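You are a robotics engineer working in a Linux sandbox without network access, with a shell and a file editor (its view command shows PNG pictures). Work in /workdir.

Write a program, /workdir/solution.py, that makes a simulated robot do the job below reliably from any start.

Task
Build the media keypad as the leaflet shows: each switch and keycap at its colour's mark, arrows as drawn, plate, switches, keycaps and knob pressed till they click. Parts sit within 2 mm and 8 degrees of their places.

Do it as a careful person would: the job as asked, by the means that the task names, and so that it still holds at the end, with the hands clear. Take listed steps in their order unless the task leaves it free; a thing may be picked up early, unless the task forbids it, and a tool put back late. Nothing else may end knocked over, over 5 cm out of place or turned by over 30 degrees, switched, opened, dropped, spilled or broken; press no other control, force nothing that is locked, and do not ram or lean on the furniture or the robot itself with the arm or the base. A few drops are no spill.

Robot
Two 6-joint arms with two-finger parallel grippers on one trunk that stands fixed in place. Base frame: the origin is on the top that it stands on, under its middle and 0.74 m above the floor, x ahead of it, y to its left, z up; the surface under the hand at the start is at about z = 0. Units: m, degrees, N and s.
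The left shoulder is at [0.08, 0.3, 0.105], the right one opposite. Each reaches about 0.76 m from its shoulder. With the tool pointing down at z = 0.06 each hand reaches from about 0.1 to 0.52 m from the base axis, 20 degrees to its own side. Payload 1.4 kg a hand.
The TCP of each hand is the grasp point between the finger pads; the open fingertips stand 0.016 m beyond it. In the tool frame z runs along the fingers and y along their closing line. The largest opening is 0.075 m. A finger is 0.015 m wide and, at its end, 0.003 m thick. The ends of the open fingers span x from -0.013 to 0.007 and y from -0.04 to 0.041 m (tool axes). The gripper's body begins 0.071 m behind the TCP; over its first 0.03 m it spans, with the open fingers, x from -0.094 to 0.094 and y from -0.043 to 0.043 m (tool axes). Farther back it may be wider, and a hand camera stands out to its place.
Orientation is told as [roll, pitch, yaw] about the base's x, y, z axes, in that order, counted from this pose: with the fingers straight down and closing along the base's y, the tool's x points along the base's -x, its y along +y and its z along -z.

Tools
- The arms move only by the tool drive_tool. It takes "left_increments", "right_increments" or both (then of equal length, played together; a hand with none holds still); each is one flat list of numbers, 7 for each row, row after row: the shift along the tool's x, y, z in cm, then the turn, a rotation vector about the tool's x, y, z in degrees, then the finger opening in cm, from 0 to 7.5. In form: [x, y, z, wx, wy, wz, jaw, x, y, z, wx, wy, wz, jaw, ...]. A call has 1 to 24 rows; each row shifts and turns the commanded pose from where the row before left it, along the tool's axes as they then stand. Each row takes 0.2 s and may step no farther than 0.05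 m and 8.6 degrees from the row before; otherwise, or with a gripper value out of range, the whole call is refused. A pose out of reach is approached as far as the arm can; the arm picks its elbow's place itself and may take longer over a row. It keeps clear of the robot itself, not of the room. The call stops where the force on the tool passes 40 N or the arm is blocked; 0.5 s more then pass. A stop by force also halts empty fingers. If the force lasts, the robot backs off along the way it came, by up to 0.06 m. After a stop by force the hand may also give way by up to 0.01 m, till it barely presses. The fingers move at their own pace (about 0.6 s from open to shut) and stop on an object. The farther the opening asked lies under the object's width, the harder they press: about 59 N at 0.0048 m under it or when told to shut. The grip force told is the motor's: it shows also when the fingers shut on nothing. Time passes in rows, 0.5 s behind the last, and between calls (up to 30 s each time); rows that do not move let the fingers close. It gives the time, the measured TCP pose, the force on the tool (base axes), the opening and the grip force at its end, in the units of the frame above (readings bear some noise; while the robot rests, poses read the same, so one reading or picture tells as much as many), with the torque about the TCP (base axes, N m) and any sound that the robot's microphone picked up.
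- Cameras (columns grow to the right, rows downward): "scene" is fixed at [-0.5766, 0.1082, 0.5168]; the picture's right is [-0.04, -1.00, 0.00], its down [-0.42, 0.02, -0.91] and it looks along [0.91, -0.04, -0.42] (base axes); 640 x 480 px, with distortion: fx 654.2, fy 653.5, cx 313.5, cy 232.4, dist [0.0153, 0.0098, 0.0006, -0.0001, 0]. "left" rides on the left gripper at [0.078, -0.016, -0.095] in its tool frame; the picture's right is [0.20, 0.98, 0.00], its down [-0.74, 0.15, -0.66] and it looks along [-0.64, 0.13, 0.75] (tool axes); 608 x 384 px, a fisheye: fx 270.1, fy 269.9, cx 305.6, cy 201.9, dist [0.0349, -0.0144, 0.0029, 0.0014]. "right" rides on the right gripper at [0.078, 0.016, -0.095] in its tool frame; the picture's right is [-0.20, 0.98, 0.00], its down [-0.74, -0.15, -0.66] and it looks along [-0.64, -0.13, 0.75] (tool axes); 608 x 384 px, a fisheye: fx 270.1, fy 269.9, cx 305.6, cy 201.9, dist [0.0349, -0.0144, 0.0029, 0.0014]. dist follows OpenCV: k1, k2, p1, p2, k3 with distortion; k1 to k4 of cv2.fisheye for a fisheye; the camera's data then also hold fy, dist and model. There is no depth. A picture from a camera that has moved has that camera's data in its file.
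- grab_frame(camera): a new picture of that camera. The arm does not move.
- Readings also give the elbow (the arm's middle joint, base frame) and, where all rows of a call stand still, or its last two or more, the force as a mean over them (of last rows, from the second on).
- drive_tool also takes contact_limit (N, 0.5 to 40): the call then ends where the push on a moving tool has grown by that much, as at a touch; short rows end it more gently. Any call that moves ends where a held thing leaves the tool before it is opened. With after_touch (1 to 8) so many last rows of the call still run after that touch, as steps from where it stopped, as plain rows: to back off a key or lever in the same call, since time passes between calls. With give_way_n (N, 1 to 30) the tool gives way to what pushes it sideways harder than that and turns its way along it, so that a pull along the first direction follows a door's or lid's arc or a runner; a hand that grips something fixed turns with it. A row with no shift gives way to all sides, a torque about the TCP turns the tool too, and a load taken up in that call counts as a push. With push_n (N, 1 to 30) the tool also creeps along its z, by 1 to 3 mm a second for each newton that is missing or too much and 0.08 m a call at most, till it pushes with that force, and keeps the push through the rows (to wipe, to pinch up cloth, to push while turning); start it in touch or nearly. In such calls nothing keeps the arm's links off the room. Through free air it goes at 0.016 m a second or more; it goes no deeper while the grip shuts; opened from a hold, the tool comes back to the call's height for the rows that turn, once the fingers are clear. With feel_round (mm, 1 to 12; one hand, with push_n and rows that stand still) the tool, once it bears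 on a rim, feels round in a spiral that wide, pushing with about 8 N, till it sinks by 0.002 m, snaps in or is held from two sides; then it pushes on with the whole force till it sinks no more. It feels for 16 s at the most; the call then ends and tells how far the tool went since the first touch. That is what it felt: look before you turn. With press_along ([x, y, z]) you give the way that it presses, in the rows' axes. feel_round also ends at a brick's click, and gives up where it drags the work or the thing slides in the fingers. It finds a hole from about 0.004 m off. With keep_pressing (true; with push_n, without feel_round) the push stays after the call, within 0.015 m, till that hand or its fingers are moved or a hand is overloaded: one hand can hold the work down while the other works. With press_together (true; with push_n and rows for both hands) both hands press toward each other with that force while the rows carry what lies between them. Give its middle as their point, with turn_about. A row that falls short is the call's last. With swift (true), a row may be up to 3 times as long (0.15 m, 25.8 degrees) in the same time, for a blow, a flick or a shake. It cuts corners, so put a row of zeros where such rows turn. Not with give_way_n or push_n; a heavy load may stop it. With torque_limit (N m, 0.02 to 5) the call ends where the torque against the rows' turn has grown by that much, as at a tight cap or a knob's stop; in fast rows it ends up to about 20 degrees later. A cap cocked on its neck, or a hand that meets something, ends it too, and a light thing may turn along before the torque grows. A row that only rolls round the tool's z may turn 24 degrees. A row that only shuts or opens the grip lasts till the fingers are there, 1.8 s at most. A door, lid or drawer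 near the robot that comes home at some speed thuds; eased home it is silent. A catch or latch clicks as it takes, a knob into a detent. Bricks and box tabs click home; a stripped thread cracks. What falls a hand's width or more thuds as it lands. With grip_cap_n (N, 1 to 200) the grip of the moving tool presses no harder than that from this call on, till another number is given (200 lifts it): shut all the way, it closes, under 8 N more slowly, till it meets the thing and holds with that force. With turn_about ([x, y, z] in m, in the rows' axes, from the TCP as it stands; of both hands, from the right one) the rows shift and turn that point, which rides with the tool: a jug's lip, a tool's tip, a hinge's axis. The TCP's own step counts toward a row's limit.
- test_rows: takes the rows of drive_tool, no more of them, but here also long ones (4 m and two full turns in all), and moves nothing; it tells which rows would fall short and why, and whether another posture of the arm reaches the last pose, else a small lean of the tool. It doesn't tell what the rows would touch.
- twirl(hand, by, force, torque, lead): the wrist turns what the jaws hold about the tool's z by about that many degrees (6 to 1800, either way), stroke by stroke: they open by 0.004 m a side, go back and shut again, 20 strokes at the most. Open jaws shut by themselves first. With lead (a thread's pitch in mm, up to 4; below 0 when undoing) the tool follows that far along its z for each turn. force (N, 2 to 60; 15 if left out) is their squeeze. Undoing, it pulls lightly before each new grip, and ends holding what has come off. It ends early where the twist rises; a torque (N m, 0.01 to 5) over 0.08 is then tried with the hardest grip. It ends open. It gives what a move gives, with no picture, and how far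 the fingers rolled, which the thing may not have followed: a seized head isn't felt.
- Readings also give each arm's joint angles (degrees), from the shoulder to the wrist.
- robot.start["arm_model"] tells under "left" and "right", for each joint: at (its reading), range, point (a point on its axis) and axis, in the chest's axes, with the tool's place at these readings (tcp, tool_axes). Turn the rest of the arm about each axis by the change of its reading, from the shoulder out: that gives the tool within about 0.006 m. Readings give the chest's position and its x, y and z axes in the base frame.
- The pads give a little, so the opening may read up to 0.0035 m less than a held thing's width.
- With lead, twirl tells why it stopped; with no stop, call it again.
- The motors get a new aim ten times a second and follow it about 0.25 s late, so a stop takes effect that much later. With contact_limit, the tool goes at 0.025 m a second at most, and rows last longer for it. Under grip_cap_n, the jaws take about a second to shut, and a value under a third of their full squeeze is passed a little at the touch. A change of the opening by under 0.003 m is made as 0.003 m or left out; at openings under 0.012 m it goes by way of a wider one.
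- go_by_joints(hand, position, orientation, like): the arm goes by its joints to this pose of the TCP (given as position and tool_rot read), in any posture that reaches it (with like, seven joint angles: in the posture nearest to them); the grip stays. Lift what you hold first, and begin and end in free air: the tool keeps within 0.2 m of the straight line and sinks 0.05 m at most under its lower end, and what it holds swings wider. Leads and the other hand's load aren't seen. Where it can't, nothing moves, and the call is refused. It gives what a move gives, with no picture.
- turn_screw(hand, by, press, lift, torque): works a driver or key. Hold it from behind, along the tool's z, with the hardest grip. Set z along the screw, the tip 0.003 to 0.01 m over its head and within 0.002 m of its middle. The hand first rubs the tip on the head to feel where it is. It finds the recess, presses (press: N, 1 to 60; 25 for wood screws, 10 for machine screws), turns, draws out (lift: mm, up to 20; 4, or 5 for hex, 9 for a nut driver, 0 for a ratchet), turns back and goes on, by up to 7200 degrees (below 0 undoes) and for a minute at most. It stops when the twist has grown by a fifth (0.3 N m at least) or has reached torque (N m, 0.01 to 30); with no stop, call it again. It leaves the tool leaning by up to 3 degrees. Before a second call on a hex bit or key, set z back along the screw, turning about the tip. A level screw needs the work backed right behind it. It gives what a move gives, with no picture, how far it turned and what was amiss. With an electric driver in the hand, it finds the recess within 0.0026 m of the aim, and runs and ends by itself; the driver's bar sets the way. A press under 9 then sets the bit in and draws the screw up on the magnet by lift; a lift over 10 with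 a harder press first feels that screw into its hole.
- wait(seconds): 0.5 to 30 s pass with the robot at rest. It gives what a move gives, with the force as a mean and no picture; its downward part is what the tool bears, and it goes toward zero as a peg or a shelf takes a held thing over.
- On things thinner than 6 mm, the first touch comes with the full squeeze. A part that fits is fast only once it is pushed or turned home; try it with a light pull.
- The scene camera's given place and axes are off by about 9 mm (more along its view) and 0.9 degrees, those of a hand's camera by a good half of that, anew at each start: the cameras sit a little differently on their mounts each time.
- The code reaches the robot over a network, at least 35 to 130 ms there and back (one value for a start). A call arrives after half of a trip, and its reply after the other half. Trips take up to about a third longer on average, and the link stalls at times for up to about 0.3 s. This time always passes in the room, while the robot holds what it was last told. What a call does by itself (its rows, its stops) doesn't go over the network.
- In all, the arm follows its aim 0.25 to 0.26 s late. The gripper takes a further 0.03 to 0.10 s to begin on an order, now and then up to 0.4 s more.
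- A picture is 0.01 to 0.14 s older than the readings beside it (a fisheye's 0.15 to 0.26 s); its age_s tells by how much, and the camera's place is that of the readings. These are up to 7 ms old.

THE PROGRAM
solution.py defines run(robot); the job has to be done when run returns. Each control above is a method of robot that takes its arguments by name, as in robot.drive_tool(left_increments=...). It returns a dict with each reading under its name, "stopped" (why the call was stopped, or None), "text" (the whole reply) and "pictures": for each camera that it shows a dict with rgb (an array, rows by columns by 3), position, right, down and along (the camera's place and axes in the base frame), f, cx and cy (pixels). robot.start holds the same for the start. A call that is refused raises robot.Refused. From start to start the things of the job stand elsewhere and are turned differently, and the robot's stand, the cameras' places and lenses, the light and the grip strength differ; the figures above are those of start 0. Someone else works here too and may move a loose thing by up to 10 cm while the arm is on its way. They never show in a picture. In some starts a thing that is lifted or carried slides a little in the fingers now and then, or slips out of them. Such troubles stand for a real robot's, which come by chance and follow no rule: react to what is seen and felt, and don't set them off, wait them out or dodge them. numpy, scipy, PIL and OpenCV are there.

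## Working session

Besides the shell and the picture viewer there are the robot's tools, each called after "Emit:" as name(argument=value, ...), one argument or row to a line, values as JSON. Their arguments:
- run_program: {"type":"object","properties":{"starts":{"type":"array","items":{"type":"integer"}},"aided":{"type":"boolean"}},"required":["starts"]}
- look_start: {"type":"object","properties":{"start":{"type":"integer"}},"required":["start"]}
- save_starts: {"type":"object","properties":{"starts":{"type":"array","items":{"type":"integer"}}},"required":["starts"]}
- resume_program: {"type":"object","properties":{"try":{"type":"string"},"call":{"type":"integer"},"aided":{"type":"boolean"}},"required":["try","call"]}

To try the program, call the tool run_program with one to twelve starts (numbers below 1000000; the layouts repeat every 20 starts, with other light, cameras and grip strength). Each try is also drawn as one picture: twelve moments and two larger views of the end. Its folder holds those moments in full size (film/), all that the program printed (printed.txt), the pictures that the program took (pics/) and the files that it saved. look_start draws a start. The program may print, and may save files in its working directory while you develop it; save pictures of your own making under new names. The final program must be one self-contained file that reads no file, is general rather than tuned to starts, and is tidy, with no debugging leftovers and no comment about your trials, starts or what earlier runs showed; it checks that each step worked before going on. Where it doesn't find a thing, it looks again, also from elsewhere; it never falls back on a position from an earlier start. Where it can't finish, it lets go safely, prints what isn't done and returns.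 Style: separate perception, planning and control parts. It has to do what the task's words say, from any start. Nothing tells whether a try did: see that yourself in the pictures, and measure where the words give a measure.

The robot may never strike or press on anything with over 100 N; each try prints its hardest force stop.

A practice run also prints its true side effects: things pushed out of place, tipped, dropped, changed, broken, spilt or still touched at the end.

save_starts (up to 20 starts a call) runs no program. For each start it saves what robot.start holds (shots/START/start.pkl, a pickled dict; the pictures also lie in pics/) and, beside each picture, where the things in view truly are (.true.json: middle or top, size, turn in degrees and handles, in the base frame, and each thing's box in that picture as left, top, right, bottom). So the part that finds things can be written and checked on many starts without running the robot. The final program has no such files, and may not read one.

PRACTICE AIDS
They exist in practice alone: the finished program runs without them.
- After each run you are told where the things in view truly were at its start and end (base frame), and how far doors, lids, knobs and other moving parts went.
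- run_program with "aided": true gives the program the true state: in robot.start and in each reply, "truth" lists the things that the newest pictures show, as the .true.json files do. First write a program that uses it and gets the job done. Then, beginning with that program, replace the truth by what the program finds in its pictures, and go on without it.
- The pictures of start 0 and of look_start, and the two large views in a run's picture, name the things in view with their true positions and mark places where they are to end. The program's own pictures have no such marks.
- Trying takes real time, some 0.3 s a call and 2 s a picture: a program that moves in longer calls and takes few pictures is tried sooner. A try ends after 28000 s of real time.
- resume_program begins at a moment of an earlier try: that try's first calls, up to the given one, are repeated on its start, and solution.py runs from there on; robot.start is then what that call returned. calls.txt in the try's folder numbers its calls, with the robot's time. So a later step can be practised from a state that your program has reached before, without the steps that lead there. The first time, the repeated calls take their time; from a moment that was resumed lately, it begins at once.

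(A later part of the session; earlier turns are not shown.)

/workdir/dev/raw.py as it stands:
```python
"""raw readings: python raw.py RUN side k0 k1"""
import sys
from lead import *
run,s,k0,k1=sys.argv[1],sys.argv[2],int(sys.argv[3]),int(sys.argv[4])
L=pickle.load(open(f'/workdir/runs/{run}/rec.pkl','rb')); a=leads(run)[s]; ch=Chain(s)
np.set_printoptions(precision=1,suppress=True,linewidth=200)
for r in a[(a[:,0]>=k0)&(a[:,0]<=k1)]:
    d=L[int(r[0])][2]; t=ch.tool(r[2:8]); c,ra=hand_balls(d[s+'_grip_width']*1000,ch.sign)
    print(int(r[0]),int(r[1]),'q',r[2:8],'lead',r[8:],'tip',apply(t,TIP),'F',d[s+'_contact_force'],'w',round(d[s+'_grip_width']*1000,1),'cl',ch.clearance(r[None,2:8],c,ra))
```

```bash
cd /workdir; awk '{k=substr($1,2)+0} k>=150&&k<=175' runs/025_start139/notes.txt | cut -c1-260; cat src/a_geometry.py
```

```text
[152 201]    fit switch plate len 1322 sup 0.98 like 0.00 m 3.6 
[152 201]    fit keypad case len 174 sup 0.68 like 0.00 m 3.4 
[152 201]    fit keypad case len 175 sup 0.70 like 0.00 m 2.0 r0.13
[152 201]    fit keypad case len 175 sup 0.71 like 0.00 m 12.8 r0.22
[152 201] SEATED switch plate (True, True) [ 0.3  0.5 -1.1 -1.4 -0.2  0.1] [ 226. -216.   19.] yaw 52 tilt 0
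[152 201] viewpoint [ 360.58 -423.6    10.  ] right 0.0
[152 201] route right [-20.33  25.57  83.84  71.04  91.8  -17.07] costs [2.]
[156 206]    fit yellow key switch len 85 sup 0.90 like 0.00 m 3.8 
[156 206]    fit yellow keycap len 157 sup 0.96 like 0.00 m 6.6 
[156 206]    arrow yellow keycap d174 f0.98 [0.98 0.36 0.91 0.34]
[156 206]    fit purple keycap len 124 sup 0.97 like 0.00 m 2.4 
[156 206]    guess red [ 367. -427.] a289 d173 keycap 0.12 s1.00 y6 t2; keycap 0.15 s0.98 y94 t2; keycap 0.15 s0.98 y4 t2; keycap 0.52 s0.84 y7 t173;
[156 206] FOUND red keycap [ 368.9 -427.6   -0. ] yaw 6 tilt 2 | true [ 368. -427.    6.] yaw 3 tilt 0
[156 206]    guess blue [ 417. -483.] a76 d205 keycap 0.24 s0.99 y168 t90; keycap 0.25 s0.97 y-12 t90; keycap 0.31 s0.97 y-12 t90; keycap 0.36 s0.82 y-80 t102;
[156 206] FOUND blue keycap [ 421.6 -494.4    5.6] yaw 169 tilt 90 | true [ 419. -492.    6.] yaw -16 tilt 0
[156 206]    guess black [ 433. -315.] a507 d232 knob 1.88 s0.39 y154 t92; knob 1.96 s0.37 y122 t88; knob 1.97 s0.40 y-136 t90; knob 2.01 s0.43 y-143 t85;
[156 206] viewpoint [374.8   37.71  10.  ] right 2.15
[156 206] route right [ 58.89  43.34  60.47  64.09 111.43 -30.04] costs [4.77]
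[158 215] TEXT stopped in row 6 (right hand): the force on the tool passed its limit at 40 N (the readings are from after the stop); the commanded pose is now the measured one stops so far: 1, the hardest at 40 N | stopped in row 6 (right hand): the force on t
[159 216] viewpoint [398.57  15.74  10.  ] right 5.33
[160 217] route right [ 52.54  50.91  47.92  82.19  89.93 -34.11] costs [3.12]
[164 222]    guess black [352.  71.] a639 d190 knob 1.61 s0.27 y14 t95; knob 1.66 s0.32 y83 t92; knob 1.75 s0.31 y82 t88; knob 1.80 s0.33 y-117 t95;
[164 222] viewpoint [374.8   37.71  10.  ] right 2.55
[164 222] route right [ 65.49  40.76  72.12  57.78 119.9  -58.2 ] costs [2.62]
[168 227]    guess black [347. 172.] a501 d230 knob 1.45 s0.57 y-157 t87; knob 1.46 s0.54 y-119 t91; knob 1.47 s0.55 y19 t93; knob 1.52 s0.47 y73 t85;
[168 227] viewpoint [398.57  15.74  10.  ] right 5.69
[168 227] route right [ 66.84  24.17 113.47  17.33 129.46 -97.97] costs [2.]
[172 232]    guess black [378.  57.] a337 d173 knob 2.46 s0.40 y63 t88; knob 2.58 s0.50 y52 t89; knob 2.70 s0.28 y60 t85; knob 2.71 s0.58 y-92 t81;
[172 232] viewpoint [381.86 191.93  10.  ] left 13.82
[173 234] route right [  0. -20. 115.  82.  90.   0.] costs [2.]
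"""Builds the media keypad: board, plate, five switches, five keycaps and the knob.

Lengths are in mm and angles in degrees unless said otherwise. A pose is a 4x4 matrix.
A twist is a shift and a rotation vector (rad) about a frame's own origin, in its parent's axes.
"""
import contextlib
import itertools
from dataclasses import dataclass

import cv2
import numpy as np
from scipy.linalg import block_diag
from scipy.ndimage import binary_fill_holes
from scipy.spatial import ConvexHull
from scipy.spatial.transform import Rotation

# ======================================================================================
# Geometry
# ======================================================================================

DEG = np.pi / 180
X, Y, Z = np.eye(3)
POINTING_DOWN = np.diag([-1.0, 1.0, -1.0])


def spin(vector):
    """Rotation matrix of a rotation vector (rad)."""
    return cv2.Rodrigues(np.array(vector, float))[0]


def spin_about(axis, angles):
    """Rotation matrices about the axis of that number, for one angle (rad) or a stack of them."""
    cross = np.cross(np.eye(3), np.eye(3)[axis])
    angles = np.asarray(angles)[..., None, None]
    return np.eye(3) + np.sin(angles) * cross + (1 - np.cos(angles)) * cross @ cross


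def spin_vector(rotation):
    return Rotation.from_matrix(rotation).as_rotvec()


def pose(position=(0, 0, 0), rotation=None):
    matrix = np.eye(4)
    matrix[:3, 3] = position
    if rotation is not None:
        matrix[:3, :3] = rotation
    return matrix


def turn(axis, degrees):
    return pose(rotation=spin(axis * degrees * DEG))


def shift(x=0.0, y=0.0, z=0.0):
    return pose((x, y, z))


def inverse(frame):
    return pose(-frame[:3, :3].T @ frame[:3, 3], frame[:3, :3].T)


def apply(frame, points):
    """Points in the parent of one frame, or of each of a stack of frames."""
    if frame.ndim == 2:
        return np.asarray(points, float) @ frame[:3, :3].T + frame[:3, 3]
    return points @ frame[:, :3, :3].transpose(0, 2, 1) + frame[:, None, :3, 3]


def moved(frame, twist):
    return pose(frame[:3, 3] + twist[:3], spin(twist[3:]) @ frame[:3, :3])


def twist_between(start, end):
    return np.r_[end[:3, 3] - start[:3, 3], spin_vector(end[:3, :3] @ start[:3, :3].T)]


def gap(start, end):
    """Distance and angle between two poses."""
    twist = twist_between(start, end)
    return np.linalg.norm(twist[:3]), np.linalg.norm(twist[3:]) / DEG


def carried_twist(lever):
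    """Matrix that takes a body's twist to the twist of a frame at that lever from its origin."""
    matrix = np.eye(6)
    matrix[:3, 3:] = np.cross(np.eye(3), lever).T
    return matrix


def twist_axes(rotation):
    return np.kron(np.eye(2), rotation)


def unit(vectors):
    return vectors / (np.linalg.norm(vectors, axis=-1, keepdims=True) + 1e-12)


def spread(shifts, turns):
    """Covariance of a twist from its standard deviations in mm and degrees."""
    return np.diag(np.r_[np.ones(3) * shifts, np.ones(3) * turns * DEG] ** 2)


def ramp(values, low, high):
    """Rises from 0 at low to 1 at high."""
    return np.clip((values - low) / (high - low), 0, 1)


def tilt(frames):
    """Angle between the vertical and the z axis of a frame, or of each of a stack of them."""
    return np.arccos(frames[..., 2, 2].clip(-1, 1)) / DEG


def distance_to_segment(points, start, end):
    along = end - start
    share = (((points - start) * along).sum(-1, keepdims=True) / (along * along).sum(-1, keepdims=True)).clip(0, 1)
    return np.linalg.norm(points - start - share * along, axis=-1)


class Solid:
    """A convex body of one tone, with convex holes through it. With no step its edges are not looked for."""

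    def __init__(self, tone, vertices, holes=(), step=1.5):
        self.tone, self.step = tone, step
        self.vertices = np.array(vertices, float)
        self.holes = [Solid(tone, hole, step=step and min(step, 2.5)) for hole in holes]
        self.centre = self.vertices.mean(0)
        self.radius = np.linalg.norm(self.vertices - self.centre, axis=1).max()
        hull = ConvexHull(self.vertices)
        self.planes = hull.equations[np.unique(hull.equations.round(4), axis=0, return_index=True)[1]]
        edges = [np.delete(hull.simplices[face], corner)
                 for face, neighbours in enumerate(hull.neighbors)
                 for corner, other in enumerate(neighbours)
                 if other > face and hull.equations[face, :3] @ hull.equations[other, :3] < 0.9999]
        self.samples = self._sample(np.array(edges), step)

    def placed(self, frame, step):
        return Solid(self.tone, apply(frame, self.vertices), [apply(frame, hole.vertices) for hole in self.holes], step)

    def _sample(self, edges, step):
        """Points along the edges, as the edge's two vertices, the share of the way and the count."""
        lengths = np.linalg.norm(self.vertices[edges[:, 1]] - self.vertices[edges[:, 0]], axis=1)
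        counts = (np.maximum(1, np.round(lengths / (step or 1))) * (lengths > 0.3) * bool(step)).astype(int)
        shares = np.array([(k + 0.5) / n for n in counts for k in range(n)])
        return (*np.repeat(edges, counts, axis=0).T, shares, np.repeat(counts, counts))

    def edge_points(self):
        """Points on all edges, and the piece of edge that each stands for."""
        first, second, shares, counts = self.samples
        along = self.vertices[second] - self.vertices[first]
        own = (self.vertices[first] + shares[:, None] * along, along / counts[:, None])
        return [np.vstack(part) for part in zip(own, *(hole.edge_points() for hole in self.holes))]

    def _span(self, eye, rays):
        slope = rays @ self.planes[:, :3].T
        slope[slope == 0] = 1e-12
        reach = -(self.planes[:, :3] @ eye + self.planes[:, 3]) / slope
        return np.where(slope < 0, reach, 0).max(1), np.where(slope > 0, reach, np.inf).min(1)

    def depth(self, eye, rays):
        """How far each ray goes till it meets the solid; infinite where it misses."""
        depth = np.full(len(rays), np.inf)
        offset = self.centre - eye
        near = np.flatnonzero(offset @ offset - (rays @ offset) ** 2 < self.radius ** 2)
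        if len(near):
            enter, leave = self._span(eye, rays[near])
            for hole in self.holes:
                start, end = hole._span(eye, rays[near])
                enter = np.where((start <= enter + 1e-4) & (enter < end), end + 1e-4, enter)
            depth[near] = np.where(enter < leave, enter, np.inf)
        return depth


def ring(radius, z, x=0.0, y=0.0, sides=16):
    angles = np.arange(sides) * 2 * np.pi / sides
    radius = radius / np.cos(np.pi / sides) ** (2 / 3)
    return np.c_[x + radius * np.cos(angles), y + radius * np.sin(angles), np.full(sides, z)]


def rectangle(half_x, half_y, z, x=0.0, y=0.0, corner=0.0):
    """Outline of a level rectangle with rounded corners."""
    angles = np.array([0, 45, 90]) * DEG if corner else np.zeros(1)
    quarter = np.c_[half_x + corner * (np.cos(angles) - 1), half_y + corner * (np.sin(angles) - 1)]
    outline = np.vstack([quarter * signs for signs in itertools.product((1, -1), repeat=2)])
    return np.c_[outline + (x, y), np.full(len(outline), z)]


def prism(outline, height):
    return np.vstack([outline, outline + height * Z])
```

```bash
cd /workdir; grep -H "LEAFLET" runs/02[2-5]_*/notes.txt | sed 's/runs.//; s/.notes.txt//; s/array//g; s/  */ /g' | cut -c1-170; cd dev; python raw.py 025_start139 right 156 160 | cut -c1-220
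```

```text
022_start48:[3 4] LEAFLET (([477., -63.]), 1, 'centre', ([573., -62.])) 7.03 | true None
022_start48:[25 42] LEAFLET (([479., -80.]), 2, 'centre', ([575., -76.])) 27.78 | true None
022_start48:[46 78] LEAFLET (([482., -85.]), 2, 'centre', ([578., -81.])) 75.4 | true [571. -77. 133.] yaw -88 tilt 0
022_start62:[4 4] LEAFLET (([493., 13.]), -37, 'centre', ([570., -45.])) 10.74 | true None
022_start62:[26 40] LEAFLET (([509., 27.]), -38, 'centre', ([584., -33.])) 36.52 | true None
022_start62:[47 72] LEAFLET (([503., 26.]), -39, 'centre', ([577., -34.])) 37.92 | true None
022_start63:[4 4] LEAFLET (([511., 4.]), -42, 'centre', ([582., -60.])) 9.71 | true None
022_start63:[26 41] LEAFLET (([518., 4.]), -44, 'centre', ([587., -63.])) 29.17 | true None
022_start63:[47 74] LEAFLET (([516., 3.]), -43, 'centre', ([585., -64.])) 32.79 | true None
022_start63:[221 277] LEAFLET (([510., -1.]), -43, 'centre', ([579., -67.])) 66.66 | true None
022_start63:[243 314] LEAFLET (([510., -1.]), -44, 'centre', ([579., -67.])) 70.16 | true None
022_start64:[3 3] LEAFLET (([518., 183.]), 1, 'centre', ([614., 184.])) 11.51 | true [626. 204. 133.] yaw -88 tilt 0
022_start64:[25 40] LEAFLET (([523., 192.]), 2, 'centre', ([619., 196.])) 35.3 | true [626. 204. 133.] yaw -88 tilt 0
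022_start64:[46 76] LEAFLET (([521., 192.]), 3, 'centre', ([617., 197.])) 35.8 | true [626. 204. 133.] yaw -88 tilt 0
022_start65:[4 4] LEAFLET (([ 532., -125.]), -4, 'centre', ([ 628., -131.])) 10.15 | true None
022_start65:[26 41] LEAFLET (([ 528., -117.]), -2, 'centre', ([ 624., -121.])) 31.43 | true None
022_start65:[47 75] LEAFLET (([ 527., -113.]), -3, 'centre', ([ 623., -118.])) 70.98 | true [ 617. -113. 133.] yaw -92 tilt 0
022_start65:[73 118] LEAFLET (([ 530., -112.]), -3, 'centre', ([ 626., -116.])) 103.7 | true [ 617. -113. 133.] yaw -92 tilt 0
022_start65:[95 156] LEAFLET (([ 529., -112.]), -3, 'centre', ([ 625., -116.])) 132.19 | true [ 617. -113. 133.] yaw -92 tilt 0
022_start65:[314 421] LEAFLET (([ 531., -111.]), -3, 'centre', ([ 627., -116.])) 168.62 | true [ 617. -113. 133.] yaw -92 tilt 0
022_start65:[337 461] LEAFLET (([ 530., -112.]), -3, 'centre', ([ 626., -117.])) 197.88 | true [ 617. -113. 133.] yaw -92 tilt 0
022_start66:[4 4] LEAFLET (([472., -9.]), -43, 'centre', ([542., -74.])) 10.74 | true None
022_start66:[26 41] LEAFLET (([488., -18.]), -42, 'centre', ([560., -82.])) 27.05 | true None
022_start66:[47 74] LEAFLET (([482., -10.]), -43, 'centre', ([552., -75.])) 53.37 | true None
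022_start67:[3 3] LEAFLET (([272., 476.]), 19, 'centre', ([363., 506.])) 6.91 | true [600. 315. 133.] yaw -84 tilt 0
022_start67:[26 40] LEAFLET (([497., 301.]), 6, 'centre', ([593., 311.])) 22.1 | true [600. 315. 133.] yaw -84 tilt 0
022_start67:[47 75] LEAFLET (([511., 309.]), 6, 'centre', ([607., 319.])) 34.79 | true [600. 315. 133.] yaw -84 tilt 0
022_start72:[4 4] LEAFLET (([475., 53.]), -42, 'centre', ([547., -11.])) 7.52 | true None
022_start72:[27 43] LEAFLET (([453., 49.]), -41, 'centre', ([525., -14.])) 28.1 | true None
022_start72:[48 76] LEAFLET (([453., 48.]), -41, 'centre', ([526., -14.])) 29.99 | true [507. -11. 133.] yaw -132 tilt 0
022_start74:[4 4] LEAFLET (([456., 129.]), 10, 'centre', ([551., 145.])) 8.1 | true None
022_start74:[26 42] LEAFLET (([444., 121.]), 9, 'centre', ([539., 136.])) 34.04 | true [531. 134. 133.] yaw -80 tilt 0
022_start74:[47 76] LEAFLET (([449., 114.]), 9, 'centre', ([544., 129.])) 56.08 | true [531. 134. 133.] yaw -80 tilt 0
022_start75:[3 4] LEAFLET (([516., 2.]), 49, 'centre', ([579., 74.])) 8.37 | true None
022_start75:[25 41] LEAFLET (([519., -26.]), 50, 'centre', ([581., 48.])) 23.71 | true None
022_start75:[46 77] LEAFLET (([522., -24.]), 50, 'centre', ([583., 50.])) 56.51 | true None
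022_start77:[4 4] LEAFLET (([564., 239.]), -41, 'centre', ([636., 176.])) 6.39 | true [579. 194. 133.] yaw -93 tilt 0
022_start77:[27 44] LEAFLET (([493., 192.]), -5, 'centre', ([588., 184.])) 31.72 | true [579. 194. 133.] yaw -93 tilt 0
022_start77:[48 77] LEAFLET (([495., 195.]), -3, 'centre', ([591., 191.])) 60.44 | true [579. 194. 133.] yaw -93 tilt 0
022_start85:[4 4] LEAFLET (([ 524., -111.]), -2, 'centre', ([ 620., -115.])) 11.62 | true None
022_start85:[26 41] LEAFLET (([ 527., -111.]), -3, 'centre', ([ 623., -117.])) 32.2 | true None
022_start85:[47 75] LEAFLET (([ 527., -115.]), -3, 'centre', ([ 623., -119.])) 73.61 | true [ 617. -113. 133.] yaw -92 tilt 0
022_start85:[95 151] LEAFLET (([ 529., -116.]), -3, 'centre', ([ 625., -121.])) 98.34 | true [ 617. -113. 133.] yaw -92 tilt 0
022_start85:[117 186] LEAFLET (([ 527., -115.]), -3, 'centre', ([ 622., -120.])) 128.25 | true [ 617. -113. 133.] yaw -92 tilt 0
023_start105:[4 4] LEAFLET (([667., 365.]), 13, 'centre', ([760., 386.])) 7.41 | true None
023_start105:[26 42] LEAFLET (([ 509., -119.]), -3, 'centre', ([ 604., -124.])) 11.12 | true None
023_start105:[47 77] LEAFLET (([538., -83.]), 1, 'centre', ([634., -83.])) 38.86 | true [ 617. -113. 133.] yaw -92 tilt 0
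023_start80:[4 4] LEAFLET (([583., 43.]), -54, 'centre', ([639., -35.])) 8.11 | true None
023_start80:[27 44] LEAFLET (([538., 10.]), -49, 'centre', ([601., -62.])) 29.33 | true None
023_start80:[48 79] LEAFLET (([536., 10.]), -49, 'centre', ([599., -63.])) 30.26 | true None
023_start81:[4 5] LEAFLET (([460., -54.]), -40, 'centre', ([ 534., -116.])) 9.05 | true None
023_start81:[26 42] LEAFLET (([473., -45.]), -40, 'centre', ([ 546., -107.])) 40.23 | true None
023_start81:[47 76] LEAFLET (([465., -56.]), -39, 'centre', ([ 539., -116.])) 71.75 | true None
023_start82:[4 5] LEAFLET (([549., 50.]), -37, 'centre', ([625., -9.])) 9.35 | true None
023_start82:[26 42] LEAFLET (([506., 34.]), -37, 'centre', ([582., -24.])) 26.73 | true None
023_start82:[47 76] LEAFLET (([508., 36.]), -39, 'centre', ([583., -25.])) 28.82 | true None
023_start87:[4 4] LEAFLET (([510., 347.]), 5, 'centre', ([605., 355.])) 8.43 | true [600. 315. 133.] yaw -84 tilt 0
023_start87:[26 41] LEAFLET (([507., 315.]), 4, 'centre', ([603., 322.])) 21.7 | true [600. 315. 133.] yaw -84 tilt 0
023_start87:[47 77] LEAFLET (([510., 302.]), 5, 'centre', ([606., 311.])) 36.48 | true [600. 315. 133.] yaw -84 tilt 0
023_start89:[3 3] LEAFLET (([437., -68.]), -41, 'centre', ([ 510., -131.])) 8.78 | true None
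023_start89:[25 39] LEAFLET (([437., -72.]), -41, 'centre', ([ 510., -135.])) 29.33 | true None
023_start89:[46 74] LEAFLET (([439., -61.]), -42, 'centre', ([ 511., -124.])) 61.96 | true None
023_start90:[4 5] LEAFLET (([457., 16.]), -13, 'centre', ([550., -6.])) 8.79 | true None
023_start90:[26 43] LEAFLET (([444., 6.]), -11, 'centre', ([538., -12.])) 33.62 | true None
023_start90:[47 79] LEAFLET (([444., 7.]), -11, 'centre', ([538., -11.])) 64.59 | true None
023_start91:[3 3] LEAFLET (([547., 19.]), -43, 'centre', ([617., -47.])) 10.27 | true None
023_start91:[26 42] LEAFLET (([558., 27.]), -41, 'centre', ([630., -36.])) 37.0 | true None
023_start91:[47 78] LEAFLET (([567., 27.]), -40, 'centre', ([640., -35.])) 65.5 | true None
023_start93:[3 4] LEAFLET (([571., 48.]), -46, 'centre', ([637., -21.])) 10.5 | true None
023_start93:[26 41] LEAFLET (([570., 48.]), -44, 'centre', ([638., -19.])) 39.4 | true None
023_start93:[47 74] LEAFLET (([573., 44.]), -44, 'centre', ([642., -23.])) 64.12 | true None
023_start93:[307 391] LEAFLET (([578., 46.]), -45, 'centre', ([646., -22.])) 91.7 | true None
023_start93:[329 426] LEAFLET (([582., 45.]), -45, 'centre', ([650., -23.])) 119.61 | true None
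023_start96:[4 5] LEAFLET (([543., 55.]), -55, 'centre', ([598., -23.])) 8.18 | true None
023_start96:[27 43] LEAFLET (([534., 38.]), -58, 'centre', ([585., -43.])) 30.61 | true None
023_start96:[51 84] LEAFLET (([534., 38.]), -58, 'centre', ([585., -43.])) 32.96 | true None
023_start98:[4 5] LEAFLET (([518., 240.]), 1, 'centre', ([614., 242.])) 9.42 | true [611. 258. 133.] yaw -90 tilt 0
023_start98:[26 41] LEAFLET (([526., 252.]), 1, 'centre', ([622., 254.])) 29.99 | true [611. 258. 133.] yaw -90 tilt 0
023_start98:[47 76] LEAFLET (([525., 251.]), 1, 'centre', ([621., 253.])) 30.02 | true [611. 258. 133.] yaw -90 tilt 0
023_start99:[3 4] LEAFLET (([474., -45.]), 55, 'centre', ([529., 34.])) 9.14 | true None
023_start99:[29 50] LEAFLET (([471., -44.]), 54, 'centre', ([527., 34.])) 9.69 | true None
023_start99:[50 85] LEAFLET (([472., -38.]), 54, 'centre', ([529., 39.])) 22.23 | true None
023_start99:[82 142] LEAFLET (([435., 0.]), 51, 'centre', ([495., 75.])) 50.93 | true [485. 77. 133.] yaw -40 tilt 0
023_start99:[105 181] LEAFLET (([438., 3.]), 52, 'centre', ([497., 79.])) 83.48 | true [485. 77. 133.] yaw -40 tilt 0
024_start100:[4 5] LEAFLET (([519., 7.]), -50, 'centre', ([581., -67.])) 11.53 | true None
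024_start100:[27 43] LEAFLET (([517., 7.]), -50, 'centre', ([579., -66.])) 37.74 | true None
024_start100:[48 77] LEAFLET (([518., 8.]), -50, 'centre', ([579., -66.])) 38.17 | true None
024_start101:[4 6] LEAFLET (([516., 2.]), -43, 'centre', ([586., -63.])) 12.23 | true None
024_start101:[26 42] LEAFLET (([485., -34.]), -43, 'centre', ([556., -99.])) 33.88 | true None
024_start101:[47 76] LEAFLET (([467., -58.]), -41, 'centre', ([ 540., -121.])) 59.83 | true None
024_start101:[377 486] LEAFLET (([467., -60.]), -40, 'centre', ([ 541., -121.])) 90.85 | true None
024_start101:[399 526] LEAFLET (([468., -57.]), -40, 'centre', ([ 541., -119.])) 116.98 | true [ 536. -110. 133.] yaw -130 tilt 0
024_start102:[4 6] LEAFLET (([516., 59.]), -32, 'centre', ([597., 8.])) 9.54 | true None
024_start102:[26 41] LEAFLET (([500., 34.]), -36, 'centre', ([577., -23.])) 34.76 | true None
024_start102:[47 74] LEAFLET (([498., 35.]), -36, 'centre', ([576., -22.])) 38.13 | true None
024_start103:[4 4] LEAFLET (([530., -2.]), -42, 'centre', ([601., -66.])) 10.27 | true None
024_start103:[26 43] LEAFLET (([507., -11.]), -42, 'centre', ([579., -75.])) 32.05 | true None
024_start103:[47 79] LEAFLET (([509., -3.]), -43, 'centre', ([579., -68.])) 35.26 | true None
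024_start109:[3 3] LEAFLET (([451., -47.]), -41, 'centre', ([ 523., -110.])) 10.75 | true None
024_start109:[25 41] LEAFLET (([450., -51.]), -42, 'centre', ([ 522., -115.])) 29.04 | true None
024_start109:[46 78] LEAFLET (([435., -60.]), -41, 'centre', ([ 507., -124.])) 68.69 | true None
024_start113:[3 5] LEAFLET (([565., 19.]), -45, 'centre', ([634., -48.])) 8.14 | true None
024_start113:[26 42] LEAFLET (([569., 25.]), -45, 'centre', ([637., -43.])) 28.93 | true None
024_start113:[47 77] LEAFLET (([585., 41.]), -45, 'centre', ([652., -27.])) 47.13 | true None
024_start116:[4 5] LEAFLET (([470., -10.]), 39, 'centre', ([545., 50.])) 7.16 | true None
024_start116:[28 47] LEAFLET (([515., 21.]), -53, 'centre', ([573., -56.])) 24.16 | true None
024_start116:[50 83] LEAFLET (([531., 35.]), -57, 'centre', ([584., -45.])) 26.39 | true None
024_start116:[153 235] LEAFLET (([537., 28.]), -58, 'centre', ([588., -54.])) 54.31 | true None
024_start116:[178 282] LEAFLET (([540., 29.]), -57, 'centre', ([593., -51.])) 89.35 | true None
024_start117:[4 4] LEAFLET (([485., 195.]), -6, 'centre', ([581., 185.])) 11.05 | true [579. 194. 133.] yaw -93 tilt 0
024_start117:[26 42] LEAFLET (([494., 194.]), -3, 'centre', ([590., 188.])) 35.68 | true [579. 194. 133.] yaw -93 tilt 0
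024_start117:[47 76] LEAFLET (([495., 205.]), -3, 'centre', ([591., 201.])) 61.94 | true [579. 194. 133.] yaw -93 tilt 0
024_start119:[3 3] LEAFLET (([490., -6.]), 54, 'centre', ([546., 72.])) 8.06 | true None
024_start119:[27 44] LEAFLET (([296., 326.]), 3, 'centre', ([392., 331.])) 7.85 | true None
024_start119:[48 77] LEAFLET (([485., -62.]), 61, 'centre', ([531., 22.])) 32.7 | true None
024_start125:[4 5] LEAFLET (([ 541., -142.]), -1, 'centre', ([ 637., -144.])) 9.88 | true None
024_start125:[26 42] LEAFLET (([ 526., -117.]), -1, 'centre', ([ 622., -119.])) 28.35 | true None
024_start125:[47 77] LEAFLET (([ 531., -117.]), -3, 'centre', ([ 626., -122.])) 72.04 | true [ 617. -113. 133.] yaw -92 tilt 0
024_start89:[3 3] LEAFLET (([436., -66.]), -43, 'centre', ([ 507., -131.])) 9.03 | true None
024_start89:[25 39] LEAFLET (([438., -70.]), -41, 'centre', ([ 510., -133.])) 28.68 | true None
024_start89:[46 75] LEAFLET (([434., -66.]), -42, 'centre', ([ 505., -130.])) 61.53 | true None
024_start96:[4 5] LEAFLET (([543., 55.]), -55, 'centre', ([598., -23.])) 8.18 | true None
024_start96:[27 44] LEAFLET (([517., 26.]), -56, 'centre', ([571., -54.])) 31.25 | true None
024_start96:[51 84] LEAFLET (([528., 36.]), -57, 'centre', ([581., -44.])) 32.47 | true None
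025_start103:[4 4] LEAFLET (([530., -2.]), -42, 'centre', ([601., -66.])) 10.27 | true None
025_start103:[26 43] LEAFLET (([511., 2.]), -42, 'centre', ([582., -62.])) 25.74 | true None
025_start103:[47 79] LEAFLET (([511., 2.]), -42, 'centre', ([583., -63.])) 29.46 | true None
025_start120:[3 3] LEAFLET (([485., 47.]), -52, 'centre', ([545., -28.])) 7.23 | true None
025_start120:[26 44] LEAFLET (([535., 18.]), -51, 'centre', ([595., -57.])) 31.18 | true None
025_start120:[47 78] LEAFLET (([537., 19.]), -50, 'centre', ([599., -55.])) 33.89 | true None
025_start122:[4 6] LEAFLET (([513., 35.]), -34, 'centre', ([592., -19.])) 10.11 | true None
025_start122:[26 42] LEAFLET (([510., 29.]), -39, 'centre', ([585., -31.])) 35.21 | true None
025_start122:[47 77] LEAFLET (([509., 30.]), -38, 'centre', ([584., -30.])) 36.03 | true None
025_start126:[4 4] LEAFLET (([489., -13.]), -44, 'centre', ([558., -79.])) 10.23 | true None
025_start126:[26 42] LEAFLET (([495., -4.]), -44, 'centre', ([565., -70.])) 29.08 | true None
025_start126:[47 76] LEAFLET (([485., -18.]), -43, 'centre', ([555., -83.])) 29.69 | true None
025_start127:[4 4] LEAFLET (([492., 269.]), 5, 'centre', ([588., 277.])) 7.38 | true [600. 315. 133.] yaw -84 tilt 0
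025_start127:[26 40] LEAFLET (([511., 305.]), 5, 'centre', ([606., 313.])) 19.12 | true [600. 315. 133.] yaw -84 tilt 0
025_start127:[47 74] LEAFLET (([512., 304.]), 6, 'centre', ([608., 314.])) 33.03 | true [600. 315. 133.] yaw -84 tilt 0
025_start128:[3 4] LEAFLET (([464., -83.]), 3, 'centre', ([560., -78.])) 7.82 | true None
025_start128:[25 41] LEAFLET (([473., -80.]), 4, 'centre', ([569., -74.])) 32.3 | true None
025_start128:[46 75] LEAFLET (([470., -87.]), 3, 'centre', ([566., -81.])) 84.45 | true [571. -77. 133.] yaw -88 tilt 0
025_start130:[4 5] LEAFLET (([444., 11.]), -10, 'centre', ([539., -5.])) 10.53 | true None
025_start130:[26 44] LEAFLET (([447., 4.]), -10, 'centre', ([542., -12.])) 38.14 | true None
025_start130:[47 81] LEAFLET (([444., 9.]), -10, 'centre', ([538., -8.])) 69.17 | true None
025_start130:[185 273] LEAFLET (([441., 8.]), -11, 'centre', ([536., -10.])) 107.32 | true [529. -1. 133.] yaw -100 tilt 0
025_start130:[206 311] LEAFLET (([444., 12.]), -10, 'centre', ([538., -5.])) 152.38 | true [529. -1. 133.] yaw -100 tilt 0
025_start130:[233 360] LEAFLET (([444., 10.]), -10, 'centre', ([538., -7.])) 184.43 | true [529. -1. 133.] yaw -100 tilt 0
025_start130:[255 403] LEAFLET (([444., 9.]), -10, 'centre', ([538., -8.])) 213.03 | true [529. -1. 133.] yaw -100 tilt 0
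025_start131:[3 3] LEAFLET (([586., 40.]), -40, 'centre', ([659., -22.])) 10.96 | true None
025_start131:[25 39] LEAFLET (([568., 39.]), -43, 'centre', ([638., -27.])) 38.38 | true None
025_start131:[46 74] LEAFLET (([567., 38.]), -43, 'centre', ([638., -28.])) 40.16 | true None
025_start132:[4 4] LEAFLET (([471., 21.]), -45, 'centre', ([538., -47.])) 9.35 | true [507. -11. 133.] yaw -132 tilt 0
025_start132:[27 45] LEAFLET (([457., 49.]), -41, 'centre', ([529., -14.])) 21.25 | true [507. -11. 133.] yaw -132 tilt 0
025_start132:[48 80] LEAFLET (([461., 52.]), -41, 'centre', ([533., -10.])) 23.19 | true [507. -11. 133.] yaw -132 tilt 0
025_start134:[3 5] LEAFLET (([431., 115.]), 11, 'centre', ([525., 133.])) 9.35 | true None
025_start134:[26 45] LEAFLET (([448., 109.]), 11, 'centre', ([543., 127.])) 41.88 | true None
025_start134:[47 81] LEAFLET (([445., 110.]), 10, 'centre', ([539., 126.])) 69.25 | true None
025_start135:[4 6] LEAFLET (([495., 31.]), 52, 'centre', ([554., 107.])) 7.37 | true None
025_start135:[27 44] LEAFLET (([508., -11.]), 51, 'centre', ([568., 64.])) 18.47 | true None
025_start135:[48 79] LEAFLET (([528., -21.]), 50, 'centre', ([590., 53.])) 49.55 | true None
025_start139:[3 4] LEAFLET (([480., 5.]), 52, 'centre', ([539., 81.])) 7.29 | true None
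025_start139:[27 45] LEAFLET (([474., -6.]), 50, 'centre', ([536., 67.])) 8.27 | true None
025_start139:[48 79] LEAFLET (([ 443., -240.]), 34, 'centre', ([ 523., -187.])) 25.2 | true [493. -29. 133.] yaw -16 tilt 0
025_start139:[209 303] LEAFLET (([392., 378.]), 47, 'centre', ([458., 448.])) 36.94 | true [550. 63. 133.] yaw -39 tilt 0
025_start139:[232 343] LEAFLET (([485., -21.]), 52, 'centre', ([544., 55.])) 50.8 | true [550. 63. 133.] yaw -39 tilt 0
157 24 q [ 52.   28.6  48.6  55.5 115.2 -24.4] lead [ 0.   0.3  0.7 -0.2 -0.4  0. ] tip [450.5  46.4 263.4] F [-3.1, -4.8, -4.0] w 60.2 cl [96.1]
158 -2 q [ 59.   33.   51.9  55.1 116.6 -27.1] lead [-0.  -0.1  0.1 -0.1 -0.   0. ] tip [412.   92.3 207.5] F [0.7, 2.0, 1.1] w 60.2 cl [32.5]
159 1 q [ 59.   33.   52.   55.1 116.5 -27.1] lead [ 0.  -0.   0.1 -0.1  0.1  0. ] tip [411.9  92.1 207.1] F [1.4, 2.2, 1.1] w 60.2 cl [32.7]
160 -1 q [ 58.9  32.3  53.3  54.  116.5 -27.2] lead [-0.1 -0.2  0.3 -0.2 -0.6 -0.2] tip [412.7  91.6 207.4] F [1.1, 4.3, 2.9] w 60.2 cl [33.7]
```

```bash
cd /workdir; cat src/e_sight.py | sed -n 1,300p
```

```text
# ======================================================================================
# Perception: spotting and recognising the parts
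# ======================================================================================

VIVID = {"red": (0.45, 0.75), "yellow": (0.4, 0.7), "green": (0.12, 0.32), "blue": (0.17, 0.4), "purple": (0.15, 0.35)}
NEAR = 235.0    # how close a small part has to be to be recognised
PLAY = np.array([0.8, 0.8, 0, 0, 0, 0.5 * DEG])    # how far the board and the plate can lie off on the pins
SEEN_AS = {"board": "green", "brass": "yellow"}


def tone_matches(rgb, table):
    """How well each colour matches each tone, from 0 to 1, given the table's brightness."""
    grey = rgb.mean(-1)
    chroma = (rgb - grey[..., None]) / (grey[..., None] + 10)
    strengths = chroma @ np.array([CHROMA[colour] for colour in COLOURS]).T
    matches = {colour: ramp(strengths[..., index], *VIVID[colour]) * (strengths.argmax(-1) == index)
               for index, colour in enumerate(COLOURS)}
    pale = 1 - sum(matches.values())
    matches.update(white=pale * ramp(grey / table, 0.75, 1.05), black=pale * ramp(grey / table, 0.6, 0.35), steel=pale)
    return matches | {tone: matches[colour] for tone, colour in SEEN_AS.items()}


@dataclass
class Blob:
    """A patch of one tone in a picture."""

    tone: str
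    pixels: np.ndarray
    eye: np.ndarray
    ray: np.ndarray     # toward its middle, in the room's axes
    solid_angle: float
    backdrop: float     # the height of the known things behind it

    def at(self, height):
        return self.eye + self.ray * (height - self.eye[2]) / self.ray[2]

    @property
    def distance(self):
        return np.linalg.norm(self.at(10) - self.eye)

    @property
    def area(self):
        return self.solid_angle * self.distance ** 2


class Look:
    """A picture at half size, sorted by colour, with what the robot and the known parts take up of it."""

    def __init__(self, view, camera, scene, robot_balls, leaflet):
        self.view, self.camera, self.scene, self.eye = view, camera, scene, camera[:3, 3]
        rgb = cv2.resize(view.rgb, None, fx=0.5, fy=0.5, interpolation=cv2.INTER_AREA)
        self.pixels = np.stack(np.indices(rgb.shape[:2])[::-1], -1) * 2 + 0.5
        rays = view.rays(self.pixels)
        self.rays = rays @ camera[:3, :3].T
        depth, self.tones, entry = (values.reshape(rgb.shape[:2]) for values in cast(scene, rays.reshape(-1, 3)))
        self.heights = np.where(entry > 0, self.eye[2] + depth * self.rays[..., 2], 0)
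        self.taken = grown(binary_fill_holes(entry >= 0) & (entry != 0), 3)
        offsets, radii = robot_balls[:, :3] - self.eye, robot_balls[:, 3]
        robot = (self.rays @ offsets.T > np.sqrt(((offsets ** 2).sum(1) - radii ** 2).clip(1))).any(-1)
        self.outside_robot = view.shows(self.pixels) & ~grown(entry == 0, 2) & ~robot
        self.open = self.outside_robot & (self.rays[..., 2] < -0.42) & ~leaflet.hides(self.eye, self.rays)
        level = rgb[self.open & ~self.taken].reshape(-1, 3)
        level = level if len(level) > 100 else rgb.reshape(-1, 3)
        saturation = np.ptp(level, axis=1) / (level.max(1) + 1)
        greys = level[saturation <= max(0.25, np.percentile(saturation, 10))]
        self.balance = greys.mean() / greys.mean(0)
        self.rgb = rgb * self.balance
        self.table = np.percentile((level * self.balance).max(1), 40)
        self.matches = tone_matches(self.rgb, self.table)

    def shown(self, points):
        """Whether the view to these points of the room is open, and their pixels at half size."""
        pixels = (self.view.project(apply(inverse(self.camera), points)) / 2).astype(int)
        columns, rows = np.moveaxis(pixels.clip(0, np.array(self.open.shape[::-1]) - 1), -1, 0)
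        return self.open[rows, columns], (rows, columns)

    def covers(self, point, distance):
        return np.linalg.norm(point - self.eye) < distance and self.shown(ring(15, point[2], *point[:2], 6))[0].all()

    def blobs(self, tone):
        """The patches of a tone that no known part accounts for."""
        known = grown(np.isin(self.tones, [TONES.index(other) for other in TONES if SEEN_AS.get(other, other) == tone]), 3)
        if tone == "black":
            known |= self.taken & np.isin(self.tones, [TONES.index("board"), NOTHING])
        mask = (self.matches[tone] > 0.5) & self.open & ~known
        count, labels = cv2.connectedComponents(np.uint8(grown(mask, 1)))
        members = [(labels == label) & mask for label in range(1, count)]
        return [Blob(tone, self.pixels[member], self.eye, unit(self.rays[member].mean(0)),
                     member.sum() * 4 / self.view.focal.prod(), np.median(self.heights[member])) for member in members]

    def labels(self):
        """What each pixel tells of the table."""
        brightness = self.rgb.max(-1) / self.table
        vivid = sum(self.matches[colour] for colour in COLOURS) > 0.5
        labels = np.where(vivid | (brightness < 0.62), Ground.CLUTTER, Ground.BARE)
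        labels[self.taken] = Ground.UNSEEN
        return labels


def grown(mask, pixels):
    return cv2.dilate(np.uint8(mask), np.ones((2 * pixels + 1,) * 2, np.uint8)) > 0


class Patch:
    """The pixels around a blob, against which guesses of a part's pose are tried."""

    TELLING = [TONES.index("white"), TONES.index("steel")]

    def __init__(self, look, blob):
        self.look = look
        low, high = blob.pixels.min(0), blob.pixels.max(0)
        border = min(20, 4 + 0.45 * (high - low).max())
        step = max(1, np.sqrt((high - low + 2 * border).prod() / 2000))
        pixels = np.stack(np.meshgrid(*(np.arange(a - border, b + border, step) for a, b in zip(low, high))), -1)
        colours = look.view.sample(pixels).clip(0).reshape(-1, 3) * look.balance
        pixels = pixels.reshape(-1, 2)
        self.rays = look.view.rays(pixels)
        self.cover = np.where(look.view.shows(pixels), cast(look.scene, self.rays)[0], 0)
        matches = tone_matches(colours, look.table)
        self.matches = np.array([matches.get(tone, np.zeros(len(colours))) for tone in TONES])
        outline = cv2.convexHull(np.float32(blob.pixels))
        self.own = matches[blob.tone] * np.array([cv2.pointPolygonTest(outline, tuple(pixel), True) > -3 for pixel in pixels])
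        self.matches[NOTHING] = 1 - self.own
        self.main = np.array([SEEN_AS.get(tone, tone) == blob.tone for tone in TONES])

    def _tones(self, solids, frame):
        depth, tones, _ = cast([(solids, frame)], self.rays)
        return np.where(depth < self.cover, tones, NOTHING)

    def centred(self, solids, frame):
        """The pose shifted on the level so that the shape's main tone lies on the blob."""
        shown = self.main[self._tones(solids, frame)]
        if not shown.any():
            return frame
        up = self.look.camera[2, :3]
        found, drawn = (ray * (frame[:3, 3] @ up + 10) / (ray @ up) for ray in (self.own @ self.rays, shown @ self.rays))
        return pose(found - drawn) @ frame

    def mismatch(self, solids, frame):
        """The pixels that disagree with a pose, as a share of the blob. Signs and stems count more."""
        tones = self._tones(solids, frame)
        wrong = 1 - self.matches[tones, np.arange(len(tones))]
        telling = np.isin(tones, self.TELLING) | (self.main[tones] & (self.matches[TONES.index("white")] > 0.5))
        return (wrong * (1 + 2 * telling)).sum() / max(self.own.sum(), 1)


def fitted(look, part, frame, shifts, turns):
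    """Fits a part near a pose in the camera's frame, given how far off it may be in its own axes."""
    axes = twist_axes(frame[:3, :3])
    doubt = axes @ spread(shifts, turns) @ axes.T
    return Fit(look.view, part.solids, frame, doubt, look.scene, hunt(look.view, part.solids, frame, doubt, look.scene))


def recognise(look, blob, parts):
    """The part among these that a blob shows, lying on the table or on a known thing, with its fit; or None."""
    patch, to_camera, guesses = Patch(look, blob), inverse(look.camera), []
    floors = (0, blob.backdrop - 2) if 12 < blob.backdrop < 45 else (0,)
    for part, floor in itertools.product(parts, floors):
        middle = (part.points.min(0) + part.points.max(0)) / 2 * (not part.large)
        for index, rest in enumerate(part.design.resting()[:2 if part.design.reversible else None]):
            for yaw in range(0, 360 // (1 if index else len(part.design.turns)), 15):
                frame = shift(z=floor) @ turn(Z, yaw) @ rest
                frame[:2, 3] += (blob.at(apply(frame, middle)[2]) - apply(frame, middle))[:2]
                frame = patch.centred(part.solids, to_camera @ frame)
                guesses.append((patch.mismatch(part.solids, frame) + 0.03 * bool(index), part, floor, frame))
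    tried, results = [], []
    for _, part, floor, frame in sorted(guesses, key=lambda guess: guess[0]):
        if len(tried) < 7 and all(other is not part or gap(frame, before)[1] > 20 for other, before in tried):
            tried.append((part, frame))
            doubt = ((6, 4, 8), (4, 8, 6)) if part.large else ((2, 2, 5), 10) if floor else ((1.5, 1.5, 4), (3, 3, 8))
            fit = fitted(look, part, frame, *doubt)
            results.append((patch.mismatch(part.solids, fit.pose) + 0.6 * (1 - fit.support), part, fit))
    results.sort(key=lambda result: result[0])
    note_guesses(look, blob, results)
    fault, part, fit = results[0]
    by_edges = fit.support > 0.85 and fit.length > (300 if part.large else 60)
    allowed = part.lenience + (0.65 if not by_edges else 1.4 if part.large else 1.0)
    return (part, fit) if fault < allowed and fit.support > max(0.6, part.design.clarity - part.lenience) else None


def arrow_scores(view, part, frame, others):
    """How well a keycap's top matches its arrow at each quarter turn; nothing where the top is hidden."""
    step = 0.5
    grid = np.stack([*np.mgrid[-14:15, -14:15] * step, np.full((29, 29), CAP_TOP)], -1)
    seen, distance = apply(frame, grid), np.linalg.norm(frame[:3, 3])
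    hidden = cast(others, unit(seen[3:-3, 3:-3].reshape(-1, 3)))[0] < distance - 5
    facing = -unit(frame[:3, 3]) @ frame[:3, 2]
    if hidden.any() or facing < 0.35 or not view.shows(view.project(seen)).all():
        return np.zeros(4)
    top = np.float32(view.sample(view.project(seen)) @ contrast("white", part.design.tone))
    sign = np.isfinite(cast([(part.solids[1:], shift(z=1000))], unit(grid.reshape(-1, 3) + 1000 * Z))[0])
    sign = cv2.GaussianBlur(np.float32(sign.reshape(29, 29)), (0, 0), distance / view.focal[0] / step)[3:-3, 3:-3]
    scores = [cv2.matchTemplate(top, np.rot90(sign, quarter).copy(), cv2.TM_CCOEFF_NORMED).max() for quarter in range(4)]
    note_arrow(part, distance, facing, scores)
    return np.array(scores) * facing * (130 / distance) ** 2


def recognise_by_marks(look, blobs, part):
    """The fit of a large part that is found by its pins or colour marks, or None."""
    marks = [(SEEN_AS.get(solid.tone, solid.tone), solid.centre) for solid in part.solids
             if solid.tone in HUES and solid.radius < 15]
    blobs = [blob for blob in blobs if 8 < blob.area < 600 and blob.distance < 400]
    pairs = [(blob, centre) for tone, centre in marks for blob in blobs if blob.tone == tone]
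    eye, guesses = look.eye, []
    for (first, near), (second, far) in itertools.combinations(pairs, 2):
        seen, meant = second.at(far[2]) - first.at(near[2]), far - near
        if np.hypot(*meant[:2]) < 20 or not 0.85 < np.hypot(*seen[:2]) / np.hypot(*meant[:2]) < 1.2:
            continue
        frame = turn(Z, (np.arctan2(seen[1], seen[0]) - np.arctan2(meant[1], meant[0])) / DEG)
        frame[:3, 3] = eye + (first.at(near[2]) - eye) * np.hypot(*meant[:2]) / np.hypot(*seen[:2]) - frame[:3, :3] @ near
        met = {}
        for blob, centre in pairs:
            miss = np.linalg.norm(np.cross(apply(frame, centre) - eye, blob.ray))
            met[id(blob)] = max(met.get(id(blob), 0), ramp(miss, 10, 2))
        guesses.append((sum(met.values()), frame))
    for score, frame in sorted(guesses, key=lambda guess: -guess[0])[:3]:
        if score > 2.4:
            fit = fitted(look, part, inverse(look.camera) @ frame, (4, 4, 8), (3, 2, 3))
            note_guesses(look, None, [(score, part, fit)])
            if fit.support > 0.6 and fit.length > 120:
                return fit
    return None


class Ground:
    """A map of the table that tells where it is bare and where something lies."""

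    CELL, CORNER, SHAPE = 2.0, np.array([-300, -760]), (560, 760)
    UNSEEN, BARE, CLUTTER = range(3)

    def __init__(self):
        self.points = np.stack([*(np.indices(self.SHAPE) * self.CELL + self.CORNER[:, None, None]), np.zeros(self.SHAPE)], -1)
        self.labels = np.full(self.SHAPE, self.UNSEEN, np.uint8)
        self.distance = np.full(self.SHAPE, 560.0)

    def cells(self, points):
        cells = ((points[..., :2] - self.CORNER) / self.CELL + 0.5).astype(int).clip(0, np.array(self.SHAPE) - 1)
        return cells[..., 0], cells[..., 1]

    def update(self, look):
        """Takes over what a picture shows from about as near as any before it."""
        distance = np.linalg.norm(self.points - look.eye, axis=-1)
        cells = np.nonzero(distance < self.distance + 40)
        shown, pixels = look.shown(self.points[cells])
        labels = look.labels()[pixels]
        told = shown & ((labels != self.UNSEEN) | (self.labels[cells] != self.BARE))
        cells, labels = (cells[0][told], cells[1][told]), labels[told]
        self.labels[cells] = labels
        self.distance[cells] = np.where(labels == self.UNSEEN, 560, distance[cells])


class Leaflet:
    """The leaflet on its stand, found as a sheet that is brighter than what lies around it in every picture.

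    Its frame lies in the middle of its foot, with x toward the back.
    """

    HALF, HEIGHT, DEPTH, LEAN = 210, 265, 190, 0.5

    def __init__(self):
        self.frame, self.pictures = None, []
        profile = ((0, 0), (self.LEAN * self.HEIGHT, self.HEIGHT), (self.DEPTH, 0))
        self.solid = Solid("white", [(x, y, z) for x, z in profile for y in (-self.HALF - 10, self.HALF + 10)], step=None)

    def gather(self, view, usable, camera):
        """Keeps a picture's brightness at half size, with a function that tells the camera's pose and its doubt."""
        red = cv2.resize(view.rgb[..., 0], None, fx=0.5, fy=0.5, interpolation=cv2.INTER_AREA)
        self.pictures.append((view, np.where(usable, np.log(cv2.medianBlur(red, 3) + 10), np.nan), camera))

    def _scores(self, places, reach):
        """How well the pictures show the sheet's border at each place, given as x, y and yaw."""
        slope = np.array([self.LEAN, 0, 1]) * self.HEIGHT
        border = [(y * Y, -X, unit(slope)) for y in np.linspace(-0.9, 0.9, 8) * self.HALF]
        border += [(slope + y * Y, unit(slope), -unit(slope)) for y in np.linspace(-0.8, 0.8, 4) * self.HALF]
        border += [(share * slope + side * self.HALF * Y, side * Y, -side * Y)
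                   for share in (0.1, 0.3, 0.55, 0.8) for side in (-1, 1)]
        points = np.array([point + reach * way for point, *ways in border for way in ways])
        points = np.float32(points @ spin_about(2, places[:, 2] * DEG).transpose(0, 2, 1) + places[:, None] * (1, 1, 0))
        scores = np.zeros(len(places))
        for view, level, camera in self.pictures:
            frame, doubt = camera()
            frame = np.float32(inverse(frame))
            pixels = np.float32(view.project(points @ frame[:3, :3].T + frame[:3, 3])) / 2
            levels = cv2.remap(level, pixels[..., 0], pixels[..., 1], cv2.INTER_NEAREST, borderValue=np.nan)
            scores += np.nansum(((levels[:, 1::2] - levels[:, ::2]) / 0.4).clip(-1, 1), axis=1) / (1 + doubt ** 2)
        return scores

    def locate(self):
        """Tries places all over the table that face the robot, then closes in on the best."""
        random = np.random.default_rng(2)
        back, side, yaw = random.uniform((250, -550, -70), (700, 550, 70), (30000, 3)).T
        middles = (back + 1j * side) * np.exp(1j * yaw * DEG)
        places = np.c_[middles.real, middles.imag, yaw]
        places = places[np.argsort(-self._scores(places, 35))[:400]]
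        for reach in (30, 25, 20, 16, 14, 12):
            steps = reach * np.array([0.45, 0.45, 0.12]) * random.standard_normal((16, *places.shape))
            tried = places + steps * np.sign(np.arange(16))[:, None, None]
            scores = self._scores(tried.reshape(-1, 3), reach).reshape(16, -1)
            places = tried[scores.argmax(0), np.arange(len(places))][np.argsort(-scores.max(0))[:8 * reach]]
        self.frame = shift(*places[0, :2]) @ turn(Z, places[0, 2])
```

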